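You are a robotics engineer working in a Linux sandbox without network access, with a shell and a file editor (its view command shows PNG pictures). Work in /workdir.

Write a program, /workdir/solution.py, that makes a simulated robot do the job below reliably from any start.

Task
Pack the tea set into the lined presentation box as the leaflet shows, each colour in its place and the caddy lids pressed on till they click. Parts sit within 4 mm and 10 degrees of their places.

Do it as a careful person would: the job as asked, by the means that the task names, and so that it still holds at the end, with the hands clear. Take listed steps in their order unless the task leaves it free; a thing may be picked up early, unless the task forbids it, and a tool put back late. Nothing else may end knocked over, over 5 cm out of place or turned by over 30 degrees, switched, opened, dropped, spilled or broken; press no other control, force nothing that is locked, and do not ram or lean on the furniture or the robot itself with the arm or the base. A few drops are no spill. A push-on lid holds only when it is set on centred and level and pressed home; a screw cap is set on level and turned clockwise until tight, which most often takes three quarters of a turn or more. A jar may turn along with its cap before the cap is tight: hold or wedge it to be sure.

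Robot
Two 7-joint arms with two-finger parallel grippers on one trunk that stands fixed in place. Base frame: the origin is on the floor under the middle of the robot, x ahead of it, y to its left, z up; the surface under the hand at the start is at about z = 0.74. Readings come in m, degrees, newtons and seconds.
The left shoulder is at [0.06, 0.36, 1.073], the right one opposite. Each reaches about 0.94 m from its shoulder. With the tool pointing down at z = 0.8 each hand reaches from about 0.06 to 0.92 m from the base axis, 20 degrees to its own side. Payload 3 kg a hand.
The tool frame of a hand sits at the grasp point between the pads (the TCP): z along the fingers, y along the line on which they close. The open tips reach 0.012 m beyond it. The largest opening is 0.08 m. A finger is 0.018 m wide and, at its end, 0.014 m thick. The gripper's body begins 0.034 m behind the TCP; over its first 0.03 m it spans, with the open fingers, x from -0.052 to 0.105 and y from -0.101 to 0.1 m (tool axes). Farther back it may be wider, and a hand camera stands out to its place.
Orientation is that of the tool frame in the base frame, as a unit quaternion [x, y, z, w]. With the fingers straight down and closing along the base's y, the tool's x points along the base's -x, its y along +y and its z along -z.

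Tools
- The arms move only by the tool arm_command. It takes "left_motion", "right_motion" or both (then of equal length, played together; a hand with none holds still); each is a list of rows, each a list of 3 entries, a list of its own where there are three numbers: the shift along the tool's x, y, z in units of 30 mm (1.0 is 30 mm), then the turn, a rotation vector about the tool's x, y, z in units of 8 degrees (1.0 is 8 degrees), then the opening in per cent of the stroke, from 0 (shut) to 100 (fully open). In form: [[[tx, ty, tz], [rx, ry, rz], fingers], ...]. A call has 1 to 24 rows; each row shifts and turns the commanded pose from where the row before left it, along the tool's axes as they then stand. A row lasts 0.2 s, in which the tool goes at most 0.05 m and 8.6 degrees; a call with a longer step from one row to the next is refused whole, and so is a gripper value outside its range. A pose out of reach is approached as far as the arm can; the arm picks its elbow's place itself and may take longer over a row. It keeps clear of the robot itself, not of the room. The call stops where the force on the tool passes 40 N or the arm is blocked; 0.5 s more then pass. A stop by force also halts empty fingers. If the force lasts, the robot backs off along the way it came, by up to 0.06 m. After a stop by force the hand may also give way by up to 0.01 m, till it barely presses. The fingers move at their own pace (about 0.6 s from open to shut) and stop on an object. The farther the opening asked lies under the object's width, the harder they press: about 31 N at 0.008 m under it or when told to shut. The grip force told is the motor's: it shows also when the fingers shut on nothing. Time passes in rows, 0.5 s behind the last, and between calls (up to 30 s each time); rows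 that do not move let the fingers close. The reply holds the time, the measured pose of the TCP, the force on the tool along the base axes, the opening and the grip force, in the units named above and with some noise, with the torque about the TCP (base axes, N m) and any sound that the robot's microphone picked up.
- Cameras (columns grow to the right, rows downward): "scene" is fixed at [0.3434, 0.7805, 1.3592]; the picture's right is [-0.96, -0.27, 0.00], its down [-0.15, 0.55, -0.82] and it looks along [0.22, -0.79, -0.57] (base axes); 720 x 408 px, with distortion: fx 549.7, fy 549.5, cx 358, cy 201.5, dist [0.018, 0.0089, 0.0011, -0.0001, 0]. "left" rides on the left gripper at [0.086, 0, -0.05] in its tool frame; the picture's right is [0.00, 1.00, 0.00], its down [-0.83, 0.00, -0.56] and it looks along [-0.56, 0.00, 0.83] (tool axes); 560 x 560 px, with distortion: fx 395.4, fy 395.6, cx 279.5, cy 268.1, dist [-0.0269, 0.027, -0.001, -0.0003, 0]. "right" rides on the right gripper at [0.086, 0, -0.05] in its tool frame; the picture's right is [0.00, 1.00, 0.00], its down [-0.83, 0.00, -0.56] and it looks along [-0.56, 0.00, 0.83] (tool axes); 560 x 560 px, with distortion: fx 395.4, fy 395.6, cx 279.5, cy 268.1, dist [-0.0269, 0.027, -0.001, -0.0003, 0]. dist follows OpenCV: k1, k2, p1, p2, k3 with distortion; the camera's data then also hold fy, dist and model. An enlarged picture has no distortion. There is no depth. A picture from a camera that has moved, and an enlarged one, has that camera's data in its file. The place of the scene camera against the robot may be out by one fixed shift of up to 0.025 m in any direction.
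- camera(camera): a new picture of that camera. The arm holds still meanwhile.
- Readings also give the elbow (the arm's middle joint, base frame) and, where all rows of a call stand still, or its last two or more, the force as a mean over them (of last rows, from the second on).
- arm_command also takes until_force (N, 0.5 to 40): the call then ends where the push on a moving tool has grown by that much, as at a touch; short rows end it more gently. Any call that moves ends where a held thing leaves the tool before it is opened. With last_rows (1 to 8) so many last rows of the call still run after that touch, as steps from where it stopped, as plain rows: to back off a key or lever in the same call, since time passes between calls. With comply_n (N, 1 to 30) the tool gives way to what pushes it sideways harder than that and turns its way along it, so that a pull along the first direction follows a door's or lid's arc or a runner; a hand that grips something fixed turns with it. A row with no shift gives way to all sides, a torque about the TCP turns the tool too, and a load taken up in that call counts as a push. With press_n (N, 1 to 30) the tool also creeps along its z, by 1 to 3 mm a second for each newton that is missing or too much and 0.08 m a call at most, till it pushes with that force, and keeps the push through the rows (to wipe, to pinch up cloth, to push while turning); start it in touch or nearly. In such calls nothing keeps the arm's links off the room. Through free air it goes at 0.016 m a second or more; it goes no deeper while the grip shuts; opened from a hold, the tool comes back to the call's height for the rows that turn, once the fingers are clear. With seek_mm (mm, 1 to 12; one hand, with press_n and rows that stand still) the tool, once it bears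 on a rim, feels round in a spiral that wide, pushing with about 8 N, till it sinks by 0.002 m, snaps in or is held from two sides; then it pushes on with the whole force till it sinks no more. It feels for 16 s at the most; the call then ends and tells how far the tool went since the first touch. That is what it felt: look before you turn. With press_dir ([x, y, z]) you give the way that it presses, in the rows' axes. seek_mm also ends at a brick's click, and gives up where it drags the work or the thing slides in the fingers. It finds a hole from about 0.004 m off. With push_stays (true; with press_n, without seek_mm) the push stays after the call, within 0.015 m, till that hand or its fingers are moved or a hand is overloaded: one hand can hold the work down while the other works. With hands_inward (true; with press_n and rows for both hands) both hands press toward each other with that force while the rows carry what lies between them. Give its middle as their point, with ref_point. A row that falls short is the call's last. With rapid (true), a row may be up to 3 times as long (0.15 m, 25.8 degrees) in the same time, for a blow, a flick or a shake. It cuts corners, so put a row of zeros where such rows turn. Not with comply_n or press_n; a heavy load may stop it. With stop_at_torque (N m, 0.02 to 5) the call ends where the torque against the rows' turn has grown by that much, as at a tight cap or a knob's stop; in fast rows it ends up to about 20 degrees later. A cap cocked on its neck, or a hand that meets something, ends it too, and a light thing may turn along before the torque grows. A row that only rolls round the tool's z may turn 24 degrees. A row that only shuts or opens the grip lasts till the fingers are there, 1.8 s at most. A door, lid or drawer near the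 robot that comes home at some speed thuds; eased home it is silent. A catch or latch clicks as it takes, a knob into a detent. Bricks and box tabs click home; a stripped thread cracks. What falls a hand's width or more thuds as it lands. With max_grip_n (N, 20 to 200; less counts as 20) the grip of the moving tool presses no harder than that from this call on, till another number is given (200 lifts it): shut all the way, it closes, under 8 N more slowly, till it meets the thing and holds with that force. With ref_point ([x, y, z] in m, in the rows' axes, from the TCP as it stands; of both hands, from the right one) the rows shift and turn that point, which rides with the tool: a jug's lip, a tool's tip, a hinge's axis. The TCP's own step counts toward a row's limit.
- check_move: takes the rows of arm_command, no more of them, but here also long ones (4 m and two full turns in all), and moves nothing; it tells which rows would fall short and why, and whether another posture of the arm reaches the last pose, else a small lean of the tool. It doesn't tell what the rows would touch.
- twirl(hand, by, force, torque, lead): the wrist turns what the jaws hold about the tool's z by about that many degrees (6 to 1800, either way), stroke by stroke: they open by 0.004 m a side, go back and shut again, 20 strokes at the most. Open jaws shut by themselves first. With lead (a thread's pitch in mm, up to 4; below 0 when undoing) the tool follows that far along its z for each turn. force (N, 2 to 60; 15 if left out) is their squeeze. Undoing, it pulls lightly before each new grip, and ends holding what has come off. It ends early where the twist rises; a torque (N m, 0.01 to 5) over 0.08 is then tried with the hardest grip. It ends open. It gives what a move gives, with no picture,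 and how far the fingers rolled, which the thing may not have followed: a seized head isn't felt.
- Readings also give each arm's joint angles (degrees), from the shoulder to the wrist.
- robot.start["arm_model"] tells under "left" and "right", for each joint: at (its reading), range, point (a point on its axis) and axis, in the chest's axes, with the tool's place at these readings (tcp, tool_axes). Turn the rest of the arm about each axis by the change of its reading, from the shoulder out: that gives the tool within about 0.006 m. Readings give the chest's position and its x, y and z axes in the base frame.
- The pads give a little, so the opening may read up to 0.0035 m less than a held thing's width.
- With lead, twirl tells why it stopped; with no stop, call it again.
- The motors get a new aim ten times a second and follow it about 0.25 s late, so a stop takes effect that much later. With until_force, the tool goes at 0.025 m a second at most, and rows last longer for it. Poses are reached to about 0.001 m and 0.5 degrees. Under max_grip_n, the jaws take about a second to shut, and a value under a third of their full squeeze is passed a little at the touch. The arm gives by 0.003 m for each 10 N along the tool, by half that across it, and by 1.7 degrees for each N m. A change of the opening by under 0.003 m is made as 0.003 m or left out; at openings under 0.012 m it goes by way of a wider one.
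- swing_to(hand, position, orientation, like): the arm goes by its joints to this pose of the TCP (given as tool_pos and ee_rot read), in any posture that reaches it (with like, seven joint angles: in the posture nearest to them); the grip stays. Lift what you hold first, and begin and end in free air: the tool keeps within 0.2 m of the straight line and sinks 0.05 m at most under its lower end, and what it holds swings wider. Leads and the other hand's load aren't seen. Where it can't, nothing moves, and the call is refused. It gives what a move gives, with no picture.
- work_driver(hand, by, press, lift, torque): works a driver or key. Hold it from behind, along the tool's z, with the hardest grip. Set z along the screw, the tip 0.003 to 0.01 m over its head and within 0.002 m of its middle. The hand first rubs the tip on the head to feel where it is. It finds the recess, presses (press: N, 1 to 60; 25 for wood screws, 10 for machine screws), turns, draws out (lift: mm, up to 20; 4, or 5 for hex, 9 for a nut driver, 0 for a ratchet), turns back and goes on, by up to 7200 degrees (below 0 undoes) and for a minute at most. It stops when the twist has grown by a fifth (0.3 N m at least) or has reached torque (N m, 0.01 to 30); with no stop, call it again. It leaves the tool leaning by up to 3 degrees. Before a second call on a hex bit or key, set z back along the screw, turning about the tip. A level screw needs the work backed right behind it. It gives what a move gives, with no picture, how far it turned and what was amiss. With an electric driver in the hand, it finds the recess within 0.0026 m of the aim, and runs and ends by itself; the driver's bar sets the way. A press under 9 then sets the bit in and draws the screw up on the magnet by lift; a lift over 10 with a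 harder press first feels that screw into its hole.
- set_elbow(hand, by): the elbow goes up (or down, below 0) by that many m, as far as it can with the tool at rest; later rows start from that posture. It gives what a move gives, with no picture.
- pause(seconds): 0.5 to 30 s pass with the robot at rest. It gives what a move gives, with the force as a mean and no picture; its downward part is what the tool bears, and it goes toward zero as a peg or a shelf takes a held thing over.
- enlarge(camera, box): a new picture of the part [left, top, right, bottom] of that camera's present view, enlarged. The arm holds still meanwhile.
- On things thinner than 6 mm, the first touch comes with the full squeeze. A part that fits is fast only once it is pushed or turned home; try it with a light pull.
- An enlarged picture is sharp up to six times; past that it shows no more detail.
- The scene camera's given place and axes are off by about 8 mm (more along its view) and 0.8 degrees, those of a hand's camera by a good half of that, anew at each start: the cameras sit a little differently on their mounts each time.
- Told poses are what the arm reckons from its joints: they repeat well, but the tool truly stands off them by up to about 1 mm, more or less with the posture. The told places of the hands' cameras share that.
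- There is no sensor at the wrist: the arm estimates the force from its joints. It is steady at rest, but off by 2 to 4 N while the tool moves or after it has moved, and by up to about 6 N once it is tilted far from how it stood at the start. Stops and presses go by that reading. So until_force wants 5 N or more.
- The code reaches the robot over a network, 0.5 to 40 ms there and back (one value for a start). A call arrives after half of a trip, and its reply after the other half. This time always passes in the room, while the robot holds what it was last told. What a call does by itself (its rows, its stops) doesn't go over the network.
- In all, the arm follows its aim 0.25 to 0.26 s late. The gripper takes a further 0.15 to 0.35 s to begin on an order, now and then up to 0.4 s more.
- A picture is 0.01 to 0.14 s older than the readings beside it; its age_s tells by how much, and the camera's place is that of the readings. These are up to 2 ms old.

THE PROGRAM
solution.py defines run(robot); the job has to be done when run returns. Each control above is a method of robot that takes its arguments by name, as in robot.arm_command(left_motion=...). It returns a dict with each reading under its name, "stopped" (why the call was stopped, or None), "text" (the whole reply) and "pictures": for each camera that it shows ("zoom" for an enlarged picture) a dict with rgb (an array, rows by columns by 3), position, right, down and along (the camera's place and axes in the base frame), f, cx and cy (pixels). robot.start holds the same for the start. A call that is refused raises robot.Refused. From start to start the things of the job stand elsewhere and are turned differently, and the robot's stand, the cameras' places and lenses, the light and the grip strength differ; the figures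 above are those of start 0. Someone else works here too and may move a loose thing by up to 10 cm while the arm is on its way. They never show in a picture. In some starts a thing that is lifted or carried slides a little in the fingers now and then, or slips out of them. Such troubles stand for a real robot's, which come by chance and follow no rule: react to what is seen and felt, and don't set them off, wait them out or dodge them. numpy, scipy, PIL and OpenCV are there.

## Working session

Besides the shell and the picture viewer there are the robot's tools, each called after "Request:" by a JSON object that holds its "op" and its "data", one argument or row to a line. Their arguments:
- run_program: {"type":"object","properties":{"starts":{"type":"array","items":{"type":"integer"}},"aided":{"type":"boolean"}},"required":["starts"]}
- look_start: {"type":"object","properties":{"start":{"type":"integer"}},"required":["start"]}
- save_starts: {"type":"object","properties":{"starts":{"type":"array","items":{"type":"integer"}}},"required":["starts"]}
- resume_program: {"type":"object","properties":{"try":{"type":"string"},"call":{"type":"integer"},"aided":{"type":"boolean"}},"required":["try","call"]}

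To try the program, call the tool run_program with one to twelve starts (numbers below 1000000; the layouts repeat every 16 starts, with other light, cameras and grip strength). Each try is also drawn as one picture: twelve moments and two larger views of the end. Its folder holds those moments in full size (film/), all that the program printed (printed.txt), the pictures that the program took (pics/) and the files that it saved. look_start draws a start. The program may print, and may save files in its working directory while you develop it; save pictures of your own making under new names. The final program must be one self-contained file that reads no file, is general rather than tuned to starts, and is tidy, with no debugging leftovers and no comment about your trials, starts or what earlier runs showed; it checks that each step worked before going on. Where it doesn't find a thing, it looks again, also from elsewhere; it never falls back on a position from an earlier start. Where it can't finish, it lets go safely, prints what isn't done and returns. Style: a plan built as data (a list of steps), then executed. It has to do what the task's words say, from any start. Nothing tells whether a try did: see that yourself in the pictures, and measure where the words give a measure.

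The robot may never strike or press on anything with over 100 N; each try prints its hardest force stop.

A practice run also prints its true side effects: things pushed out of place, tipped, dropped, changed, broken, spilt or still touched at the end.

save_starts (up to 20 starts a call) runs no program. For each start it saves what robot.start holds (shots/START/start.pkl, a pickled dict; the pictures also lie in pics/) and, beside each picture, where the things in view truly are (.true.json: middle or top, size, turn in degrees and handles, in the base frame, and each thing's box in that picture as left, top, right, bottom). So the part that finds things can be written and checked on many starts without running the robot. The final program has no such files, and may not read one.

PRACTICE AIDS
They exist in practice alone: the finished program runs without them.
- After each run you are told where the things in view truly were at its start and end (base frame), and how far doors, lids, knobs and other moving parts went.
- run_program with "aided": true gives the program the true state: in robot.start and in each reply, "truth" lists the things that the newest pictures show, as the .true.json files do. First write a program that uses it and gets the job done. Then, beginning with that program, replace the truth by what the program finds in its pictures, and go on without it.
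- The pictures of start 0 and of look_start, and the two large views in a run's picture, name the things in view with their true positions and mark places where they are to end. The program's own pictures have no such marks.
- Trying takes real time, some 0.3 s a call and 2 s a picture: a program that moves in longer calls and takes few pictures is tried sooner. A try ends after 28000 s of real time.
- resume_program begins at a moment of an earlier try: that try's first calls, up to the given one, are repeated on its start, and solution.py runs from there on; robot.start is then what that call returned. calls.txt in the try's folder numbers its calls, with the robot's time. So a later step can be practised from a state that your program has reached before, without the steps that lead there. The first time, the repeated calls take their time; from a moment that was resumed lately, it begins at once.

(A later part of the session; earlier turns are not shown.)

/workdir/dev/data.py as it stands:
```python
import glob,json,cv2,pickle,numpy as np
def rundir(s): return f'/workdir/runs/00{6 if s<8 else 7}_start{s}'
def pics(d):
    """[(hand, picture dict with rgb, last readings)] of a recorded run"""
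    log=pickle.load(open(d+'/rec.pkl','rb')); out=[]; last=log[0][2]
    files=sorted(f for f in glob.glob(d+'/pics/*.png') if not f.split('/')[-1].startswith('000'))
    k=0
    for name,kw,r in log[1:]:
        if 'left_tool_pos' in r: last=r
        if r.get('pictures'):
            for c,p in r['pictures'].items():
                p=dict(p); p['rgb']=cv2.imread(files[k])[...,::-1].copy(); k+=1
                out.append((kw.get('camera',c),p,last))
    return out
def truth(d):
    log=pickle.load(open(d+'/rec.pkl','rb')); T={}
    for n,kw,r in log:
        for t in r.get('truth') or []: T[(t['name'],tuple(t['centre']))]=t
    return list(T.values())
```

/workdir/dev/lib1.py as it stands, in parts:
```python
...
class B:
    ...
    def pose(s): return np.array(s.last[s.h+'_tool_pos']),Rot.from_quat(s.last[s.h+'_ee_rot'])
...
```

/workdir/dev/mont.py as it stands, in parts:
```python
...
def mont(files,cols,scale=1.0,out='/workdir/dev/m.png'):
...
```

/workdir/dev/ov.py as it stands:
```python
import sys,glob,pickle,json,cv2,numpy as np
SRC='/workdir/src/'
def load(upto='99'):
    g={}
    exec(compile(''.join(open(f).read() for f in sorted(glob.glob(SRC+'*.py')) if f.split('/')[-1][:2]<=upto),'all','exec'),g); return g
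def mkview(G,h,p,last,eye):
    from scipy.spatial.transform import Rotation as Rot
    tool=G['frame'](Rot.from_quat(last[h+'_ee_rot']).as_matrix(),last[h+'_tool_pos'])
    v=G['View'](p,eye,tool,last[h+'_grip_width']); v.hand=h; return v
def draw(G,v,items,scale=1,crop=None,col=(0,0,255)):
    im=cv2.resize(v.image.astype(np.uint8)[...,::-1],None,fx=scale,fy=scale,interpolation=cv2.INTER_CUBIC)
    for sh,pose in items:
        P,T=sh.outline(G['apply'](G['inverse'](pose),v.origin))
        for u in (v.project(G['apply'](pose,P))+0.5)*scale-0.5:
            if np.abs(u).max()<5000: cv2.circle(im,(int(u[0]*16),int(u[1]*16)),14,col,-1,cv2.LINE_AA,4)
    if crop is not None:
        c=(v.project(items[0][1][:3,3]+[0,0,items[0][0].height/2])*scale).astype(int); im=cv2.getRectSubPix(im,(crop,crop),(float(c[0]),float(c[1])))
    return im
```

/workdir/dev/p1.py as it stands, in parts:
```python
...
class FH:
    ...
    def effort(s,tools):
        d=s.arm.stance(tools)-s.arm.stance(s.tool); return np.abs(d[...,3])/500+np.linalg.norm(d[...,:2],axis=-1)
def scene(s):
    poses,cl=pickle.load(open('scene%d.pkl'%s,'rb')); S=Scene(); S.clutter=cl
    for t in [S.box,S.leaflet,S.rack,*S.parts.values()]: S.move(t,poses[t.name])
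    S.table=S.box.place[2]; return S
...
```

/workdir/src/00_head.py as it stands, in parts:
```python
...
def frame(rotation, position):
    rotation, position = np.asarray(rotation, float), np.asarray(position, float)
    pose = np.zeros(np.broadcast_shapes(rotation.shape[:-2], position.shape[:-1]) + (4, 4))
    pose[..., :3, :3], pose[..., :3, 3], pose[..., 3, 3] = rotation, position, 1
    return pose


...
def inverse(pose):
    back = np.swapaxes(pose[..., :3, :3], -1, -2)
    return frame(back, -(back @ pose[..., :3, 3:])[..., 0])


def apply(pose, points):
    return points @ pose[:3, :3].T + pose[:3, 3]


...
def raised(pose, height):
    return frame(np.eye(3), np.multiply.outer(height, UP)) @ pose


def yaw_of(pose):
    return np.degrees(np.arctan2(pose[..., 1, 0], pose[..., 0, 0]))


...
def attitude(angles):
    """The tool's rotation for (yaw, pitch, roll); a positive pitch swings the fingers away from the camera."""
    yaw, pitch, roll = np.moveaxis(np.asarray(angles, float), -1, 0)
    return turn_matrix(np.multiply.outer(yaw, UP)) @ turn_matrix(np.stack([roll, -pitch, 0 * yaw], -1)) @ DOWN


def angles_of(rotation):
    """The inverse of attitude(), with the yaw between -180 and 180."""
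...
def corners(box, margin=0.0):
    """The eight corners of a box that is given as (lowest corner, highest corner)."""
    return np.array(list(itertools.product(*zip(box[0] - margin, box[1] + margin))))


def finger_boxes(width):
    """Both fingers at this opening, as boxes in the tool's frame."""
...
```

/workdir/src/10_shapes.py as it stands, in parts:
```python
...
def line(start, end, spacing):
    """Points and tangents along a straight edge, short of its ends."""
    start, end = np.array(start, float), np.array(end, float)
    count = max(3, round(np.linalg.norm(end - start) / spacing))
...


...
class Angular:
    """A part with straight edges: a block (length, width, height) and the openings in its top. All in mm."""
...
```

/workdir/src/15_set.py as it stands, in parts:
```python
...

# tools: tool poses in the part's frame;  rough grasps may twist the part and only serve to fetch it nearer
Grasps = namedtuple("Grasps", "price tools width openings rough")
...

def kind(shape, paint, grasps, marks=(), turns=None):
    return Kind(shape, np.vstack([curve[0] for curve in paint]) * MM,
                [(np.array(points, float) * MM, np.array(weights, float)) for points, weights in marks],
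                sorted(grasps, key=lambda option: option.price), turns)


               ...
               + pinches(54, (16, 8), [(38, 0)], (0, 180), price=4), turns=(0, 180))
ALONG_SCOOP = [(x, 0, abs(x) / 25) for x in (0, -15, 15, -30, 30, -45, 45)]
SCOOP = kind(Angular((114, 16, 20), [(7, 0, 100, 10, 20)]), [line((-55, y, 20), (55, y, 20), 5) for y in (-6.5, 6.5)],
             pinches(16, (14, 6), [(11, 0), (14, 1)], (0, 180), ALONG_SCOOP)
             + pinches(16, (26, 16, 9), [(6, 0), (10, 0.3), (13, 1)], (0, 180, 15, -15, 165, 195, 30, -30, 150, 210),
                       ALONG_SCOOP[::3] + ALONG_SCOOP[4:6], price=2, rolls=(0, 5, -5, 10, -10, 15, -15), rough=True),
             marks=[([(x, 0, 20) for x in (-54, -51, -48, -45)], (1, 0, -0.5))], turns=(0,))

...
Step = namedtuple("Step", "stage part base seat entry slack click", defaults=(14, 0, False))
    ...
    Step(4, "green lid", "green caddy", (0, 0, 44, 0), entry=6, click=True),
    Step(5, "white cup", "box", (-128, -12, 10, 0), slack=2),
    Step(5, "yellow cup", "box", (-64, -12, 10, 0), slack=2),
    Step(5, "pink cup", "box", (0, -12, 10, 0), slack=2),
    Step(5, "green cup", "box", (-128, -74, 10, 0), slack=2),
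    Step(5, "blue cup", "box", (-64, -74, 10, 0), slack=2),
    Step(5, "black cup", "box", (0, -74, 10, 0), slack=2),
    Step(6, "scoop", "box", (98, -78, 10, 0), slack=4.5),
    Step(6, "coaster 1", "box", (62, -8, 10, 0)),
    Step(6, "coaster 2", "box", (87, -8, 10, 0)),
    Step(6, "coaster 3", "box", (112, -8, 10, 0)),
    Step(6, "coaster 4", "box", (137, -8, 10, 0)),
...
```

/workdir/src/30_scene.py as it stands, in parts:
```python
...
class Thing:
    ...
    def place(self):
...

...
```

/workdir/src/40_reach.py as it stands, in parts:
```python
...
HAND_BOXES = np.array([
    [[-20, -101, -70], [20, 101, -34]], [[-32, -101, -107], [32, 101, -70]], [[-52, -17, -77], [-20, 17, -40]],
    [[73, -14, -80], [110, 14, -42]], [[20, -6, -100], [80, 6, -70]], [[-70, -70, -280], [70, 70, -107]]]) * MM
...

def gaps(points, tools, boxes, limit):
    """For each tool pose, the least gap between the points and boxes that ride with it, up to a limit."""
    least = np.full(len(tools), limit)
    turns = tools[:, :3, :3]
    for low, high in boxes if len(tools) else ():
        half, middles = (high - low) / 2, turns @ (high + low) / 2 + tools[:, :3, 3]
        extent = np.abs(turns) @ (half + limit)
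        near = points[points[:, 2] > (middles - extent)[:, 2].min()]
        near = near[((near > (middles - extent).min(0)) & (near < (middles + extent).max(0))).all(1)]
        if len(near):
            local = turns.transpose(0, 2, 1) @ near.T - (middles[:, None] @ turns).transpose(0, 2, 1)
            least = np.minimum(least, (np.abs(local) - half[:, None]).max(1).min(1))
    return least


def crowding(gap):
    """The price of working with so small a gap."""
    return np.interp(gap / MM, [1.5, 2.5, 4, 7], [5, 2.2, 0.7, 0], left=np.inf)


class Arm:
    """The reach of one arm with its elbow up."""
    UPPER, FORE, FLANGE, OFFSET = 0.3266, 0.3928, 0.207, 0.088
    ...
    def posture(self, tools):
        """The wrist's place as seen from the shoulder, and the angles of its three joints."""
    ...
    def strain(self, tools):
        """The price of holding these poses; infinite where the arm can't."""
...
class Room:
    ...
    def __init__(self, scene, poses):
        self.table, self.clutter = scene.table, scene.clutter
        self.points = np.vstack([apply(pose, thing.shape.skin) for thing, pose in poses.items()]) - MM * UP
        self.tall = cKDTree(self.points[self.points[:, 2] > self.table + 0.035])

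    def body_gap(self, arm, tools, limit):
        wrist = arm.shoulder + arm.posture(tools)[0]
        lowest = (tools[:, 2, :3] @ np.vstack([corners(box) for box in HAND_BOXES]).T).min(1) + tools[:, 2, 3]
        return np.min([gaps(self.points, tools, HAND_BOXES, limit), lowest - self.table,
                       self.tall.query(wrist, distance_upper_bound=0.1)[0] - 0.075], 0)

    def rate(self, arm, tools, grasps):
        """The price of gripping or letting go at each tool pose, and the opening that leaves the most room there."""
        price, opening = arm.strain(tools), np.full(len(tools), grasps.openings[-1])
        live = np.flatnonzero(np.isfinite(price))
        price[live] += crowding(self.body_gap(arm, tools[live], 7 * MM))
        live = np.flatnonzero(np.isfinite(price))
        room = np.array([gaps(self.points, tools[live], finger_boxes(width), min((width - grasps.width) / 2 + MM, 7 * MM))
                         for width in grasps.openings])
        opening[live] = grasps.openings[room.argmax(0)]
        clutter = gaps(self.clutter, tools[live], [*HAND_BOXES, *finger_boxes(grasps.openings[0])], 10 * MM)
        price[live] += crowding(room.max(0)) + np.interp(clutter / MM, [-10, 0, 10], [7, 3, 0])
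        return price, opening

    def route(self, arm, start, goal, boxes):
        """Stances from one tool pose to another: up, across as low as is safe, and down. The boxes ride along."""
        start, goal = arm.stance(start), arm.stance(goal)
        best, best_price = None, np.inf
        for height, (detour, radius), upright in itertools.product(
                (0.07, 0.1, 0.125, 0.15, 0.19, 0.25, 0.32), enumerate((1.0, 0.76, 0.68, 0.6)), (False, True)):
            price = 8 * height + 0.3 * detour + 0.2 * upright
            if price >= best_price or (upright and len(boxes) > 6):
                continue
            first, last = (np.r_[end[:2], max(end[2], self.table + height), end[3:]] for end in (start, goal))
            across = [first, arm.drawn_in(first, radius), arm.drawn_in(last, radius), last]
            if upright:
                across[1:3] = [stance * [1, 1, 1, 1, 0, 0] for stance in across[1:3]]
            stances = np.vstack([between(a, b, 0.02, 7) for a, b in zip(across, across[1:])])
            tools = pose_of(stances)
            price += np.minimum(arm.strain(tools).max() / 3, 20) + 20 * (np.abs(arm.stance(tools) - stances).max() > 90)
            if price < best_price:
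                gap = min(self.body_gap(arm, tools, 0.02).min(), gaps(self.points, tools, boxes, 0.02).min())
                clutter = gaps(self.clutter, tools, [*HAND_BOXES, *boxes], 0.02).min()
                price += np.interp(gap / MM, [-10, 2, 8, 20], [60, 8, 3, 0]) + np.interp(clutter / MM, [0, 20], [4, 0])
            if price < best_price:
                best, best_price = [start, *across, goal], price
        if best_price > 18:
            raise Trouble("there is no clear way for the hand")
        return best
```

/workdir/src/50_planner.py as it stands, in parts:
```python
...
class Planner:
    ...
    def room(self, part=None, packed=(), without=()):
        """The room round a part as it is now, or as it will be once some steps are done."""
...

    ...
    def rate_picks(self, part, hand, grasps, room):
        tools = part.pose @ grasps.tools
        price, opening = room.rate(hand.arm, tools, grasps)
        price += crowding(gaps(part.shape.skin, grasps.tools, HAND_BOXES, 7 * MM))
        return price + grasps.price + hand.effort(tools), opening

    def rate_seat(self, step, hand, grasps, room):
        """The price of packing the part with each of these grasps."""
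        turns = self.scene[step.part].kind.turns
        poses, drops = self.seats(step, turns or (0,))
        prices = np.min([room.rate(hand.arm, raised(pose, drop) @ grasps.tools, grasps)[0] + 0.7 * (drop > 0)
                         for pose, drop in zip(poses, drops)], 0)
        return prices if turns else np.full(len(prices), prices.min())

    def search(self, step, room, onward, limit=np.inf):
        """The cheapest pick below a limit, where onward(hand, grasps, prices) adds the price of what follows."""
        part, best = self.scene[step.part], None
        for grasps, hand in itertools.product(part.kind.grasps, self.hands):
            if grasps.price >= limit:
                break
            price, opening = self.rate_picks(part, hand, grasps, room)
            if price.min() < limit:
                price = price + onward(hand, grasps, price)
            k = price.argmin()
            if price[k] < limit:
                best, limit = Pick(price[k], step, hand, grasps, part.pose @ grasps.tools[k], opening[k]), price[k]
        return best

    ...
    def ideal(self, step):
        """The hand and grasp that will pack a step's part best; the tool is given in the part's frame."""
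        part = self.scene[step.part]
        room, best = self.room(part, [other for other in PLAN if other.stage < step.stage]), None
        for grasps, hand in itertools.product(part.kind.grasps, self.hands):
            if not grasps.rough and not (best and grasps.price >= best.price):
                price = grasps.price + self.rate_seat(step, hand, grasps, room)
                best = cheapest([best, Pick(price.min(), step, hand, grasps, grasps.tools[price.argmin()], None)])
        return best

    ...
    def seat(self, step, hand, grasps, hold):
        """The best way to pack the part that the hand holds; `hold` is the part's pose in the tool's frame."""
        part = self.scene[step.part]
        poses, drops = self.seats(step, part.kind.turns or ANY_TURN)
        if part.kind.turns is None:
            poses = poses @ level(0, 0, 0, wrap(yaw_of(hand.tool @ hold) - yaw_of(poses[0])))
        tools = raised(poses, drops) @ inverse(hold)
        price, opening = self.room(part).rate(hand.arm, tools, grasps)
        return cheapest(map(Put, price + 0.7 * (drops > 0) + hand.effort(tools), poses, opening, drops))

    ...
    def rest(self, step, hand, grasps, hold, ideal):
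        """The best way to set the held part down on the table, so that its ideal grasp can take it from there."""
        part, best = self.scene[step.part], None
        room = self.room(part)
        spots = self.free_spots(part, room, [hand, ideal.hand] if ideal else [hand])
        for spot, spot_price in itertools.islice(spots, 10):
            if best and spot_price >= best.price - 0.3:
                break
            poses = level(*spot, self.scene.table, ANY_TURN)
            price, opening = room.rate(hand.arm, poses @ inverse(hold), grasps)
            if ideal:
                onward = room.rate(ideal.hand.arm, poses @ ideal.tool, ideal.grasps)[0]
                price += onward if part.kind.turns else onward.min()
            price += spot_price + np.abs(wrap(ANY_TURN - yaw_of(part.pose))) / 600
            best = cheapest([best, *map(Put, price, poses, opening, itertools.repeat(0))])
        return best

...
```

```bash
cd /workdir/dev; export OMP_NUM_THREADS=1 OPENBLAS_NUM_THREADS=1; timeout 550 python3 -m cProfile -s tottime p1.py 0 0 | head -22; cat > q.py <<'EOF'
from p1 import *
S=scene(0); H=[FH('left'),FH('right')]; P=Planner(S,H); st=[s for s in PLAN if s.part=='scoop'][0]; part=S['scoop']
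print(part.place,yaw_of(part.pose),S.leaflet.place,yaw_of(S.leaflet.pose),S.rack.place)
R=P.room(part,PLAN); print(len(R.points))
for g in part.kind.grasps:
    if not g.rough and abs(angles_of(g.tools[0,:3,:3])[1])<1:
        T=part.pose@g.tools; a=H[1].arm
        print(g.price,T[0,:3,3].round(3),a.strain(T).round(1),(R.body_gap(a,T,.02)*1e3).round(1),(gaps(R.points,T,finger_boxes(g.openings[-1]),.02)*1e3).round(1),(gaps(R.clutter,T,HAND_BOXES,.02)*1e3).round(1))
EOF
python3 q.py
```

```text
layout 0 moves 21 worst 8.9 109s
  strainer    l seat  7.3(put 0.1) pick [-190  -27    0] h27 o16 | put [ 750   -6 -200] o16 d0 z150 2.4s
  red caddy   r RELAY 4.9(put 0.6) pick [0 0 0] h42 o18 | put [405 -60  30] o18 d0 z125 2.7s
  green cup   r seat  8.3(put 3.7) pick [  0 -21   0] h35 o18 | put [608 181 140] o5 d0 z125 7.1s
  coaster 2   r seat  5.6(put 0.5) pick [190   0   0] h52 o4 | put [679 -33 181] o10 d0 z150 11.5s
  coaster 1   r seat  7.4(put 4.7) pick [189   0   0] h52 o10 | put [678  -8 181] o4 d0 z150 11.1s
  scoop       r RELAY 8.9(put 0.6) pick [118   0 -15] h18 o26 rough | put [435 -60 -20] o26 d0 z150 9.3s
         14022448 function calls (14005610 primitive calls) in 110.006 seconds

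   Ordered by: internal time

   ncalls  tottime  percall  cumtime  percall filename:lineno(function)
    58378   60.450    0.001   83.178    0.001 all:943(gaps)
  1306897   21.978    0.000   21.978    0.000 {method 'reduce' of 'numpy.ufunc' objects}
    11526    1.785    0.000   24.176    0.002 all:1019(body_gap)
    17015    1.623    0.000    5.180    0.000 all:81(angles_of)
    23067    1.211    0.000    8.214    0.000 all:976(posture)
    46134    1.061    0.000    3.731    0.000 numeric.py:1556(cross)
    11254    1.026    0.000   94.026    0.008 all:1025(rate)
    23067    0.990    0.000    1.920    0.000 all:970(forearm)
   278346    0.931    0.000    1.424    0.000 numeric.py:1420(normalize_axis_tuple)
    38068    0.778    0.000    1.677    0.000 all:95(finger_boxes)
[ 0.83203482 -0.1148879   0.74      ] -91.65601179379372 [0.89181509 0.04963067 0.74      ] 0.01985286310444264 [ 0.7569574  -0.21044662  0.74      ]
21562
0.0 [ 0.832 -0.115  0.763] [inf inf] [-6.6 -6.6] [1. 1.] [20. 20.]
0.6 [ 0.832 -0.1    0.763] [inf inf] [-13.5 -13.5] [1. 1.] [20. 20.]
0.6 [ 0.832 -0.13   0.763] [inf inf] [-6.6 -6.6] [6.4 6.4] [20. 20.]
1.0 [ 0.832 -0.115  0.766] [inf inf] [-6.1 -6.1] [1.9 1.9] [20. 20.]
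1.2 [ 0.833 -0.085  0.763] [inf inf] [-13.6 -13.6] [1. 1.] [20. 20.]
1.2 [ 0.831 -0.145  0.763] [inf inf] [-6.6 -6.6] [16. 16.] [20. 20.]
1.6 [ 0.832 -0.1    0.766] [inf inf] [-10.5 -10.5] [2.1 2.1] [20. 20.]
1.6 [ 0.832 -0.13   0.766] [inf inf] [-5.8 -5.8] [6.4 6.4] [20. 20.]
1.8 [ 0.833 -0.07   0.763] [inf inf] [-13.6 -13.6] [1. 1.] [20. 20.]
1.8 [ 0.831 -0.16   0.763] [2.2 1.6] [-6.6 -6.6] [16. 16.] [20. 20.]
2.2 [ 0.833 -0.085  0.766] [inf inf] [-10.6 -10.6] [2.7 2.7] [20. 20.]
2.2 [ 0.831 -0.145  0.766] [inf inf] [-5.2 -5.2] [19. 19.] [20. 20.]
2.8 [ 0.833 -0.07   0.766] [inf inf] [-10.6 -10.6] [3.5 3.5] [20. 20.]
2.8 [ 0.831 -0.16   0.766] [2.1 1.6] [-5. -5.] [16.5 16.5] [20. 20.]
```

```bash
cd /workdir; python3 - <<'EOF'
p='/workdir/src/40_reach.py'; s=open(p).read()
a=s.index('def gaps('); b=s.index('def crowding')
s=s[:a]+'''def gaps(points, tools, boxes, limit):
    """For each tool pose, the least gap between the points and boxes that ride with it, up to a limit."""
    def within(columns, low, high):
        return columns[:, ((columns > low[:, None]) & (columns < high[:, None])).all(0)]

    least = np.full(len(tools), limit)
    if not len(tools):
        return least
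    back, boxes = tools[:, :3, :3].transpose(0, 2, 1), np.asarray(boxes)
    halves, middles = (boxes[:, 1] - boxes[:, 0]) / 2, boxes.mean(1) @ back + tools[:, None, :3, 3]
    extents = (halves + limit) @ np.abs(back)
    lows, highs = (middles - extents).min(0), (middles + extents).max(0)
    nearby = within(np.ascontiguousarray(points.T), lows.min(0), highs.max(0))
    for k, half in enumerate(halves):
        near = within(nearby, lows[k], highs[k])
        for first in range(0, near.shape[1], 1000):
            local = back @ near[:, first:first + 1000] - back @ middles[:, k, :, None]
            least = np.minimum(least, (np.abs(local) - half[:, None]).max(1).min(1))
    return least


'''+s[b:]
s=s.replace('''        self.table, self.clutter = scene.table, scene.clutter
        self.points = np.vstack([apply(pose, thing.shape.skin) for thing, pose in poses.items()]) - MM * UP
''','''        points = np.vstack([apply(pose, thing.shape.skin) for thing, pose in poses.items()]) - MM * UP
        self.table, self.points, self.clutter = scene.table, np.asfortranarray(points), np.asfortranarray(scene.clutter)
''')
s=s.replace('''(tools[:, 2, :3] @ np.vstack([corners(box) for box in HAND_BOXES]).T)''','''(tools[:, 2, :3] @ HAND_CORNERS.T)''')
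s=s.replace(''' * MM


def dot''',''' * MM
HAND_CORNERS = np.vstack([corners(box) for box in HAND_BOXES])


def dot''')
a=s.index('    def rate('); b=s.index('    def route(')
s=s[:a]+'''    def rate(self, arm, tools, grasps, letting_go=False):
        """The price of gripping or letting go at each tool pose, and the opening that leaves the most room there."""
        plays, ease = (RELEASE_PLAYS, 1.2 * MM) if letting_go else (grasps.plays, 0)
        price, opening = arm.strain(tools), np.zeros(len(tools))
        live = np.isfinite(price)
        if live.any():
            price[live] += crowding(self.body_gap(arm, tools[live], 7 * MM))
            live = np.isfinite(price)
        if live.any():
            fingers = [finger_boxes(grasps.width + play) for play in plays]
            room = np.array([gaps(self.points, tools[live], boxes, min(play / 2 + MM, 7 * MM))
                             for boxes, play in zip(fingers, plays)])
            clutter = gaps(self.clutter, tools[live], [*HAND_BOXES, *fingers[0]], 10 * MM)
            price[live] += crowding(room.max(0) + ease) + np.interp(clutter / MM, [-10, 0, 10], [7, 3, 0])
            opening[live] = grasps.width + plays[room.argmax(0)]
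        return price, opening

'''+s[b:]
s=s.replace('''HAND_CORNERS = np.vstack([corners(box) for box in HAND_BOXES])
''','''HAND_CORNERS = np.vstack([corners(box) for box in HAND_BOXES])
RELEASE_PLAYS = np.array([12, 6, 2.4]) * MM
''')
open(p,'w').write(s)

p='/workdir/src/15_set.py'; s=open(p).read()
a=s.index('# tools: tool poses'); b=s.index('def kind(')
s=s[:a]+'''# tools: tool poses in the part's frame, each with its price;  plays: how much wider than the part the fingers may open
# rough grasps may twist the part and only serve to fetch it nearer
Grasps = namedtuple("Grasps", "prices tools width plays rough")

PITCHES = (0, 7, -7, 14, -14, 21, -21, -27, -33, -38)


def pinches(width, plays, lows, yaws, spots=(0,), rolls=(0,), price=0.0):
    """Grasps across a width at spots along the part's x, with the pads' lowest corner at each (height, price)."""
    found = []
    x, yaw, roll = np.array(list(itertools.product(spots, yaws, rolls)), float).T
    for (low, low_price), pitch in itertools.product(lows, PITCHES):
        rotation = attitude(np.c_[yaw, np.full(len(x), pitch), roll])
        height = low + np.abs(rotation[:, 2]) @ [9, width / 2 + 14, 12]
        found.append(Grasps(price + low_price + abs(pitch) / 12 + np.abs(x) / 30 + np.abs(roll) / 8,
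                            frame(rotation, np.c_[x, 0 * x, height] * MM), width * MM, np.array(plays) * MM, any(rolls)))
    return found


'''+s[b:]
s=s.replace("key=lambda option: option.price)","key=lambda option: option.prices.min())")
a=s.index('ALONG_SCOOP ='); b=s.index('             marks=[([(x, 0, 20)')
s=s[:a]+'''SCOOP = kind(Angular((114, 16, 20), [(7, 0, 100, 10, 20)]), [line((-55, y, 20), (55, y, 20), 5) for y in (-6.5, 6.5)],
             pinches(16, (14, 6), [(11, 0), (14, 1)], (0, 180), range(-48, 49, 16))
             + pinches(16, (22, 12), [(2.5, 0), (6, 0.3), (10, 1)], (0, 180), range(-51, 52, 17), range(-20, 21, 4), 1.5),
'''+s[b:]
a=s.index('    Step(5, "white cup"'); b=s.index('    Step(6, "scoop"')
s=s[:a]+'''    Step(5, "green cup", "box", (-128, -74, 10, 0), slack=2),
    Step(5, "white cup", "box", (-128, -12, 10, 0), slack=2),
    Step(5, "yellow cup", "box", (-64, -12, 10, 0), slack=2),
    Step(5, "blue cup", "box", (-64, -74, 10, 0), slack=2),
    Step(5, "pink cup", "box", (0, -12, 10, 0), slack=2),
    Step(5, "black cup", "box", (0, -74, 10, 0), slack=2),
'''+s[b:]
open(p,'w').write(s)

p='/workdir/src/50_planner.py'; s=open(p).read()
s=s.replace("return price + grasps.price + hand.effort(tools), opening","return price + grasps.prices + hand.effort(tools), opening")
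s=s.replace("raised(pose, drop) @ grasps.tools, grasps)[0]","raised(pose, drop) @ grasps.tools, grasps, True)[0]")
s=s.replace("if grasps.price >= limit:","if grasps.prices.min() >= limit:")
s=s.replace("""not (best and grasps.price >= best.price):
                price = grasps.price + self""","""not (best and grasps.prices.min() >= best.price):
                price = grasps.prices + self""")
s=s.replace("self.room(part).rate(hand.arm, tools, grasps)","self.room(part).rate(hand.arm, tools, grasps, True)")
s=s.replace("room.rate(hand.arm, poses @ inverse(hold), grasps)","room.rate(hand.arm, poses @ inverse(hold), grasps, True)")
open(p,'w').write(s)
EOF
cd dev; export OMP_NUM_THREADS=1 OPENBLAS_NUM_THREADS=1; timeout 550 python3 -m cProfile -s tottime p1.py 2 0 | head -42
```

```text
layout 0 moves 21 worst 10.1 22s
  pitcher     l seat  1.9(put 0.2) pick [-14  14   0] h41 o18 | put [750  -6 -19] o12 d0 z125 1.3s
  teapot      l seat  2.4(put 1.5) pick [74  7  0] h30 o16 | put [ 748   84 -209] o12 d0 z125 1.2s
  pot lid     l seat  1.3(put 0.6) pick [-5  7  0] h29 o16 | put [ 748   84 -199] o12 d0 z100 1.2s
  strainer    l seat  7.3(put 0.1) pick [-190  -27    0] h27 o16 | put [ 750   -6 -200] o12 d0 z150 1.1s
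  red caddy   r RELAY 4.3(put 0.6) pick [0 0 0] h42 o18 | put [405 -60  30] o12 d0 z125 1.1s
  red caddy   l seat  1.0(put 1.0) pick [30  0  0] h42 o18 | put [746 187  60] o6 d0 z125 0.8s
  green caddy r seat  0.7(put 0.8) pick [0 0 0] h42 o18 | put [751 -75  60] o6 d0 z150 0.8s
  red lid     l seat  1.1(put 0.4) pick [10  0  0] h19 o18 | put [746 187  10] o12 d0 z100 0.7s
  green lid   r seat  0.4(put 0.3) pick [-60   0   0] h19 o18 | put [751 -75 -60] o12 d0 z100 0.9s
  green cup   l seat  3.2(put 2.6) pick [-160    7    0] h29 o18 | put [608 181 -40] o2 d0 z100 0.6s
  white cup   l seat  1.1(put 1.1) pick [-40   0   0] h28 o18 | put [670 182  50] o6 d0 z125 0.1s
  yellow cup  l seat  0.7(put 0.4) pick [50  0  0] h30 o18 | put [672 118  40] o12 d0 z125 0.0s
  blue cup    l seat  1.0(put 1.1) pick [50  0  0] h28 o18 | put [610 117 -30] o6 d0 z125 0.1s
  pink cup    l seat  1.1(put 0.5) pick [90  0  0] h30 o18 | put [673  54  60] o12 d0 z125 0.1s
  black cup   l seat  0.9(put 0.9) pick [30  0  0] h28 o18 | put [611  53 -30] o6 d0 z100 0.1s
  coaster 2   r seat  5.3(put 0.2) pick [10  0  0] h52 o4 | put [679 -33   1] o12 d0 z150 2.3s
  coaster 1   r seat  4.3(put 1.6) pick [9 0 0] h52 o10 | put [678  -8   1] o2 d0 z150 2.1s
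  coaster 3   r seat  5.7(put 1.8) pick [-80   0   0] h50 o16 | put [679 -58  91] o2 d0 z150 2.2s
  coaster 4   r seat  1.8(put 1.4) pick [10  0  0] h52 o10 | put [680 -83   1] o2 d0 z150 1.8s
  scoop       r RELAY 10.1(put 0.6) pick [ 88   0 -12] h22 o22 rough | put [406 -43 -30] o12 d0 z125 1.6s
  scoop       r seat  1.7(put 2.1) pick [-30   0   0] h23 o14 | put [609 -45  91] o6 d5 z100 0.1s
         4786242 function calls (4769317 primitive calls) in 23.183 seconds

   Ordered by: internal time

   ncalls  tottime  percall  cumtime  percall filename:lineno(function)
    13567    7.220    0.001   12.706    0.001 all:944(gaps)
   357169    2.835    0.000    2.835    0.000 {method 'reduce' of 'numpy.ufunc' objects}
   108293    2.626    0.000    3.899    0.000 all:946(within)
     7787    0.812    0.000    2.378    0.000 all:81(angles_of)
     2723    0.607    0.000    7.332    0.003 all:1026(body_gap)
      283    0.482    0.002    0.803    0.003 all:1021(__init__)
      155    0.438    0.003    0.544    0.004 all:1180(free_spots)
     7322    0.406    0.000    2.600    0.000 all:983(posture)
     7787    0.330    0.000    0.621    0.000 numeric.py:2373(isclose)
    14644    0.329    0.000    1.126    0.000 numeric.py:1556(cross)
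     7322    0.316    0.000    0.616    0.000 all:977(forearm)
    11274    0.290    0.000    0.324    0.000 all:38(turn_matrix)
    88878    0.280    0.000    0.430    0.000 numeric.py:1420(normalize_axis_tuple)
     3680    0.269    0.000   16.858    0.005 all:1111(rate_picks)
     4336    0.234    0.000   12.320    0.003 all:1032(rate)
```

```bash
cd /workdir; python3 - <<'EOF'
p='/workdir/src/15_set.py'; s=open(p).read()
s=s.replace("@ [9, width / 2 + 14, 12]","@ [9, -width / 2, 12]")
s=s.replace("[(2.5, 0), (6, 0.3), (10, 1)]","[(8, 0), (11, 0.3), (14, 1)]")
s=s.replace("with the pads' lowest corner at each","with the pads reaching down to each")
open(p,'w').write(s)
p='/workdir/src/40_reach.py'; s=open(p).read()
s=s.replace('''HAND_CORNERS = np.vstack([corners(box) for box in HAND_BOXES])
''','')
a=s.index('    def body_gap('); b=s.index('    def rate(')
s=s[:a]+'''    def gap(self, tools, boxes, limit):
        boxes, rise = np.asarray(boxes), tools[:, 2, :3]
        lowest = (rise @ boxes.sum(1).T - np.abs(rise) @ (boxes[:, 1] - boxes[:, 0]).T).min(1) / 2 + tools[:, 2, 3]
        return np.minimum(gaps(self.points, tools, boxes, limit), lowest - self.table + MM)

    def body_gap(self, arm, tools, limit):
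        wrist = arm.shoulder + arm.posture(tools)[0]
        return np.minimum(self.gap(tools, HAND_BOXES, limit), self.tall.query(wrist, distance_upper_bound=0.1)[0] - 0.075)

'''+s[b:]
s=s.replace("gaps(self.points, tools[live], boxes, min(","self.gap(tools[live], boxes, min(")
s=s.replace("gaps(self.points, tools, boxes, 0.02).min())","self.gap(tools, boxes, 0.02).min())")
open(p,'w').write(s)
EOF
cd dev; export OMP_NUM_THREADS=1 OPENBLAS_NUM_THREADS=1; (timeout 570 python3 p1.py 1 1 2 3 4 5 6 7 > o1.txt 2>&1 &  timeout 570 python3 p1.py 1 8 9 10 11 12 13 14 15 > o2.txt 2>&1; wait); cat o1.txt o2.txt | grep -v coaster
```

```text
layout 1 moves 19 worst 12.6 21s
  teapot      l seat  12.6(put 3.4) pick [-177  -14    0] h30 o16 | put [756  73 -45] o6 d0 z190 1.5s
  scoop       r seat  7.3(put 2.5) pick [94 14  0] h25 o14 | put [ 613 -100   90] o6 d5 z150 1.2s
layout 2 moves 20 worst 15.2 11s
  strainer    r RELAY 11.6(put 0.8) pick [200 -21   0] h27 o5 | put [450 -45  70] o12 d0 z125 0.5s
  teapot      l seat  15.2(put 2.3) pick [135 -33   0] h31 o16 | put [744  78  50] o2 d0 z250 1.1s
  scoop       r seat  6.0(put 2.4) pick [-102  -21    0] h25 o14 | put [602   0  90] o6 d5 z190 0.8s
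layout 3 moves 16 worst 99.0 17s
  FAIL ['teapot']
  green cup   l seat  6.9(put 2.4) pick [-90   0   0] h28 o18 | put [589  76 -40] o2 d0 z190 0.6s
  FAIL ['scoop']
layout 4 moves 22 worst 16.4 24s
  pitcher     l RELAY 5.8(put 0.7) pick [-16  14   0] h41 o18 | put [ 450  -60 -225] o12 d0 z125 1.5s
  strainer    r seat  6.8(put 0.1) pick [190 -21   0] h27 o16 | put [744 -12 190] o12 d0 z150 1.3s
  pot lid     l RELAY 16.4(put 0.9) pick [-186  -38    0] h30 o16 | put [465 -45 -40] o12 d0 z190 1.1s
  red caddy   r RELAY 4.1(put 0.3) pick [0 0 0] h42 o18 | put [465 -90   0] o12 d0 z100 1.3s
  white cup   l seat  5.1(put 1.1) pick [90  7  0] h29 o18 | put [668 178  50] o6 d0 z125 0.3s
  scoop       r seat  9.8(put 4.2) pick [86 21  0] h25 o14 | put [602 -96  90] o6 d5 z150 1.4s
layout 5 moves 19 worst 5.7 8s
  blue cup    l seat  5.2(put 2.0) pick [70 14  0] h32 o18 | put [ 556   65 -150] o6 d0 z190 0.3s
layout 6 moves 19 worst 6.7 8s
  teapot      l seat  6.1(put 1.9) pick [101  -7   0] h33 o16 | put [ 533 -128 -145] o6 d0 z125 0.8s
  green caddy r seat  5.6(put 0.9) pick [180 -27   0] h52 o18 | put [ 377 -100   30] o12 d0 z190 0.4s
layout 7 moves 20 worst 13.4 33s
  green caddy r seat  8.0(put 0.4) pick [30 -7  0] h50 o18 | put [ 698 -232   50] o12 d0 z190 2.4s
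  red lid     r seat  5.1(put 0.5) pick [100   0   0] h19 o18 | put [696  30 100] o12 d0 z190 2.3s
  scoop       r RELAY 13.4(put 0.9) pick [ 90   0 -16] h23 o12 rough | put [336  48 -40] o12 d0 z150 2.3s
layout 8 moves 18 worst 99.0 31s
  teapot      l seat  7.2(put 0.9) pick [-48   0   0] h28 o16 | put [694  29 -30] o12 d0 z125 2.6s
  FAIL ['scoop']
layout 9 moves 19 worst 7.0 10s
  pitcher     l seat  7.0(put 0.3) pick [0 0 0] h51 o18 | put [694  37  15] o12 d0 z190 1.1s
layout 10 moves 19 worst 9.6 5s
  teapot      l seat  9.6(put 1.0) pick [-21  14   0] h30 o16 | put [694  29 -30] o12 d0 z250 0.5s
layout 11 moves 21 worst 10.2 27s
  pitcher     l seat  7.1(put 2.3) pick [-50  21   0] h47 o10 | put [ 745 -112   25] o12 d0 z150 2.1s
  teapot      l RELAY 7.0(put 0.8) pick [67 14  0] h30 o16 | put [ 420  -45 -235] o12 d0 z190 1.8s
  pot lid     l RELAY 5.7(put 0.7) pick [-21  14   0] h29 o16 | put [ 465  -30 -180] o12 d0 z125 1.3s
  pink cup    l seat  5.4(put 0.5) pick [-90   0   0] h30 o18 | put [ 669  -50 -100] o12 d0 z190 0.5s
  scoop       r seat  10.2(put 3.3) pick [-84 -21   0] h28 o14 | put [ 603 -196  -90] o6 d5 z150 2.4s
layout 12 moves 18 worst 99.0 8s
  green cup   l seat  6.9(put 2.4) pick [-90   0   0] h28 o18 | put [555 129 -40] o2 d0 z190 0.7s
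  FAIL ['pink cup']
layout 13 moves 19 worst 6.1 8s
  teapot      l seat  5.6(put 1.1) pick [99  7  0] h30 o16 | put [694  28  30] o12 d0 z190 1.0s
  white cup   l seat  6.1(put 1.2) pick [-90   0   0] h28 o18 | put [ 618  128 -130] o6 d0 z190 0.3s
layout 14 moves 20 worst 13.5 37s
  pitcher     l seat  8.2(put 0.8) pick [-138  -33    0] h42 o18 | put [ 694 -102 -133] o12 d0 z190 2.3s
  white cup   l seat  13.5(put 4.0) pick [-30  21   0] h32 o18 | put [ 612   86 -140] o2 d0 z190 0.4s
  scoop       r RELAY 11.7(put 0.8) pick [100   0 -16] h23 o12 rough | put [ 544 -332  -50] o12 d0 z100 2.9s
layout 15 moves 19 worst 9.9 25s
  pot lid     l seat  9.9(put 0.6) pick [-25  14   0] h29 o16 | put [ 694  -22 -160] o12 d0 z150 1.9s
  scoop       r seat  9.4(put 2.2) pick [186   0   0] h23 o14 | put [ 552 -148   90] o6 d5 z190 1.5s
```

```bash
cd /workdir/dev; cat > q.py <<'EOF'
from p1 import *
for s,n in [(3,'teapot'),(3,'scoop'),(12,'pink cup'),(8,'scoop'),(4,'pot lid'),(2,'teapot'),(1,'teapot'),(14,'white cup'),(7,'scoop'),(14,'scoop'),(15,'pot lid')]:
    S=scene(s); p=S[n]; sh=np.array([.06,.36*(1 if n!='scoop' else -1)])
    print(s,n,p.place[:2].round(3),'yaw %.0f'%yaw_of(p.pose),'r %.3f'%np.linalg.norm(p.place[:2]-sh),'leaflet',S.leaflet.place[:2].round(3),'%.1f'%yaw_of(S.leaflet.pose),'edges y',(S.leaflet.place[1]+np.array([-.21,.21])).round(3),'box',S.box.place[:2].round(3))
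EOF
python3 q.py; python3 -c "
from data import *; from mont import mont
mont([pics(rundir(12))[i][1]['rgb'][...,::-1] for i in (2,6)]+[pics(rundir(3))[i][1]['rgb'][...,::-1] for i in (2,6)]+[cv2.imread(rundir(s)+'/pics/000_scene.png')[:,:560] for s in (3,12)],3,1,'a.png')"; ls ../runs/007_start12/pics | head -5
```

```text
3 teapot [0.936 0.232] yaw -106 r 0.885 leaflet [ 0.892 -0.051] -0.0 edges y [-0.261  0.159] box [ 0.67  -0.048]
3 scoop [ 0.946 -0.347] yaw 78 r 0.886 leaflet [ 0.892 -0.051] -0.0 edges y [-0.261  0.159] box [ 0.67  -0.048]
12 pink cup [0.944 0.287] yaw 0 r 0.887 leaflet [ 0.851 -0.001] -0.6 edges y [-0.211  0.209] box [0.63  0.001]
8 scoop [ 0.81  -0.167] yaw -86 r 0.775 leaflet [ 0.848 -0.015] -0.1 edges y [-0.225  0.195] box [0.631 0.001]
4 pot lid [0.94 0.35] yaw -96 r 0.880 leaflet [0.902 0.05 ] 0.2 edges y [-0.16  0.26] box [0.68 0.05]
2 teapot [0.914 0.367] yaw -5 r 0.854 leaflet [0.892 0.049] -0.0 edges y [-0.161  0.259] box [0.68 0.05]
1 teapot [0.896 0.344] yaw 138 r 0.836 leaflet [0.892 0.05 ] 0.0 edges y [-0.16  0.26] box [0.692 0.045]
14 white cup [0.898 0.226] yaw 0 r 0.849 leaflet [ 0.841 -0.049] 0.1 edges y [-0.259  0.161] box [ 0.628 -0.042]
7 scoop [ 0.8  -0.25] yaw -90 r 0.748 leaflet [ 0.848 -0.12 ] 0.9 edges y [-0.33  0.09] box [ 0.633 -0.102]
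14 scoop [ 0.785 -0.213] yaw -80 r 0.740 leaflet [ 0.841 -0.049] 0.1 edges y [-0.259  0.161] box [ 0.628 -0.042]
15 pot lid [0.885 0.232] yaw 45 r 0.835 leaflet [ 0.841 -0.049] 0.2 edges y [-0.259  0.161] box [ 0.63 -0.05]
000_left.json
000_left.png
000_right.json
000_right.png
000_scene.json
```

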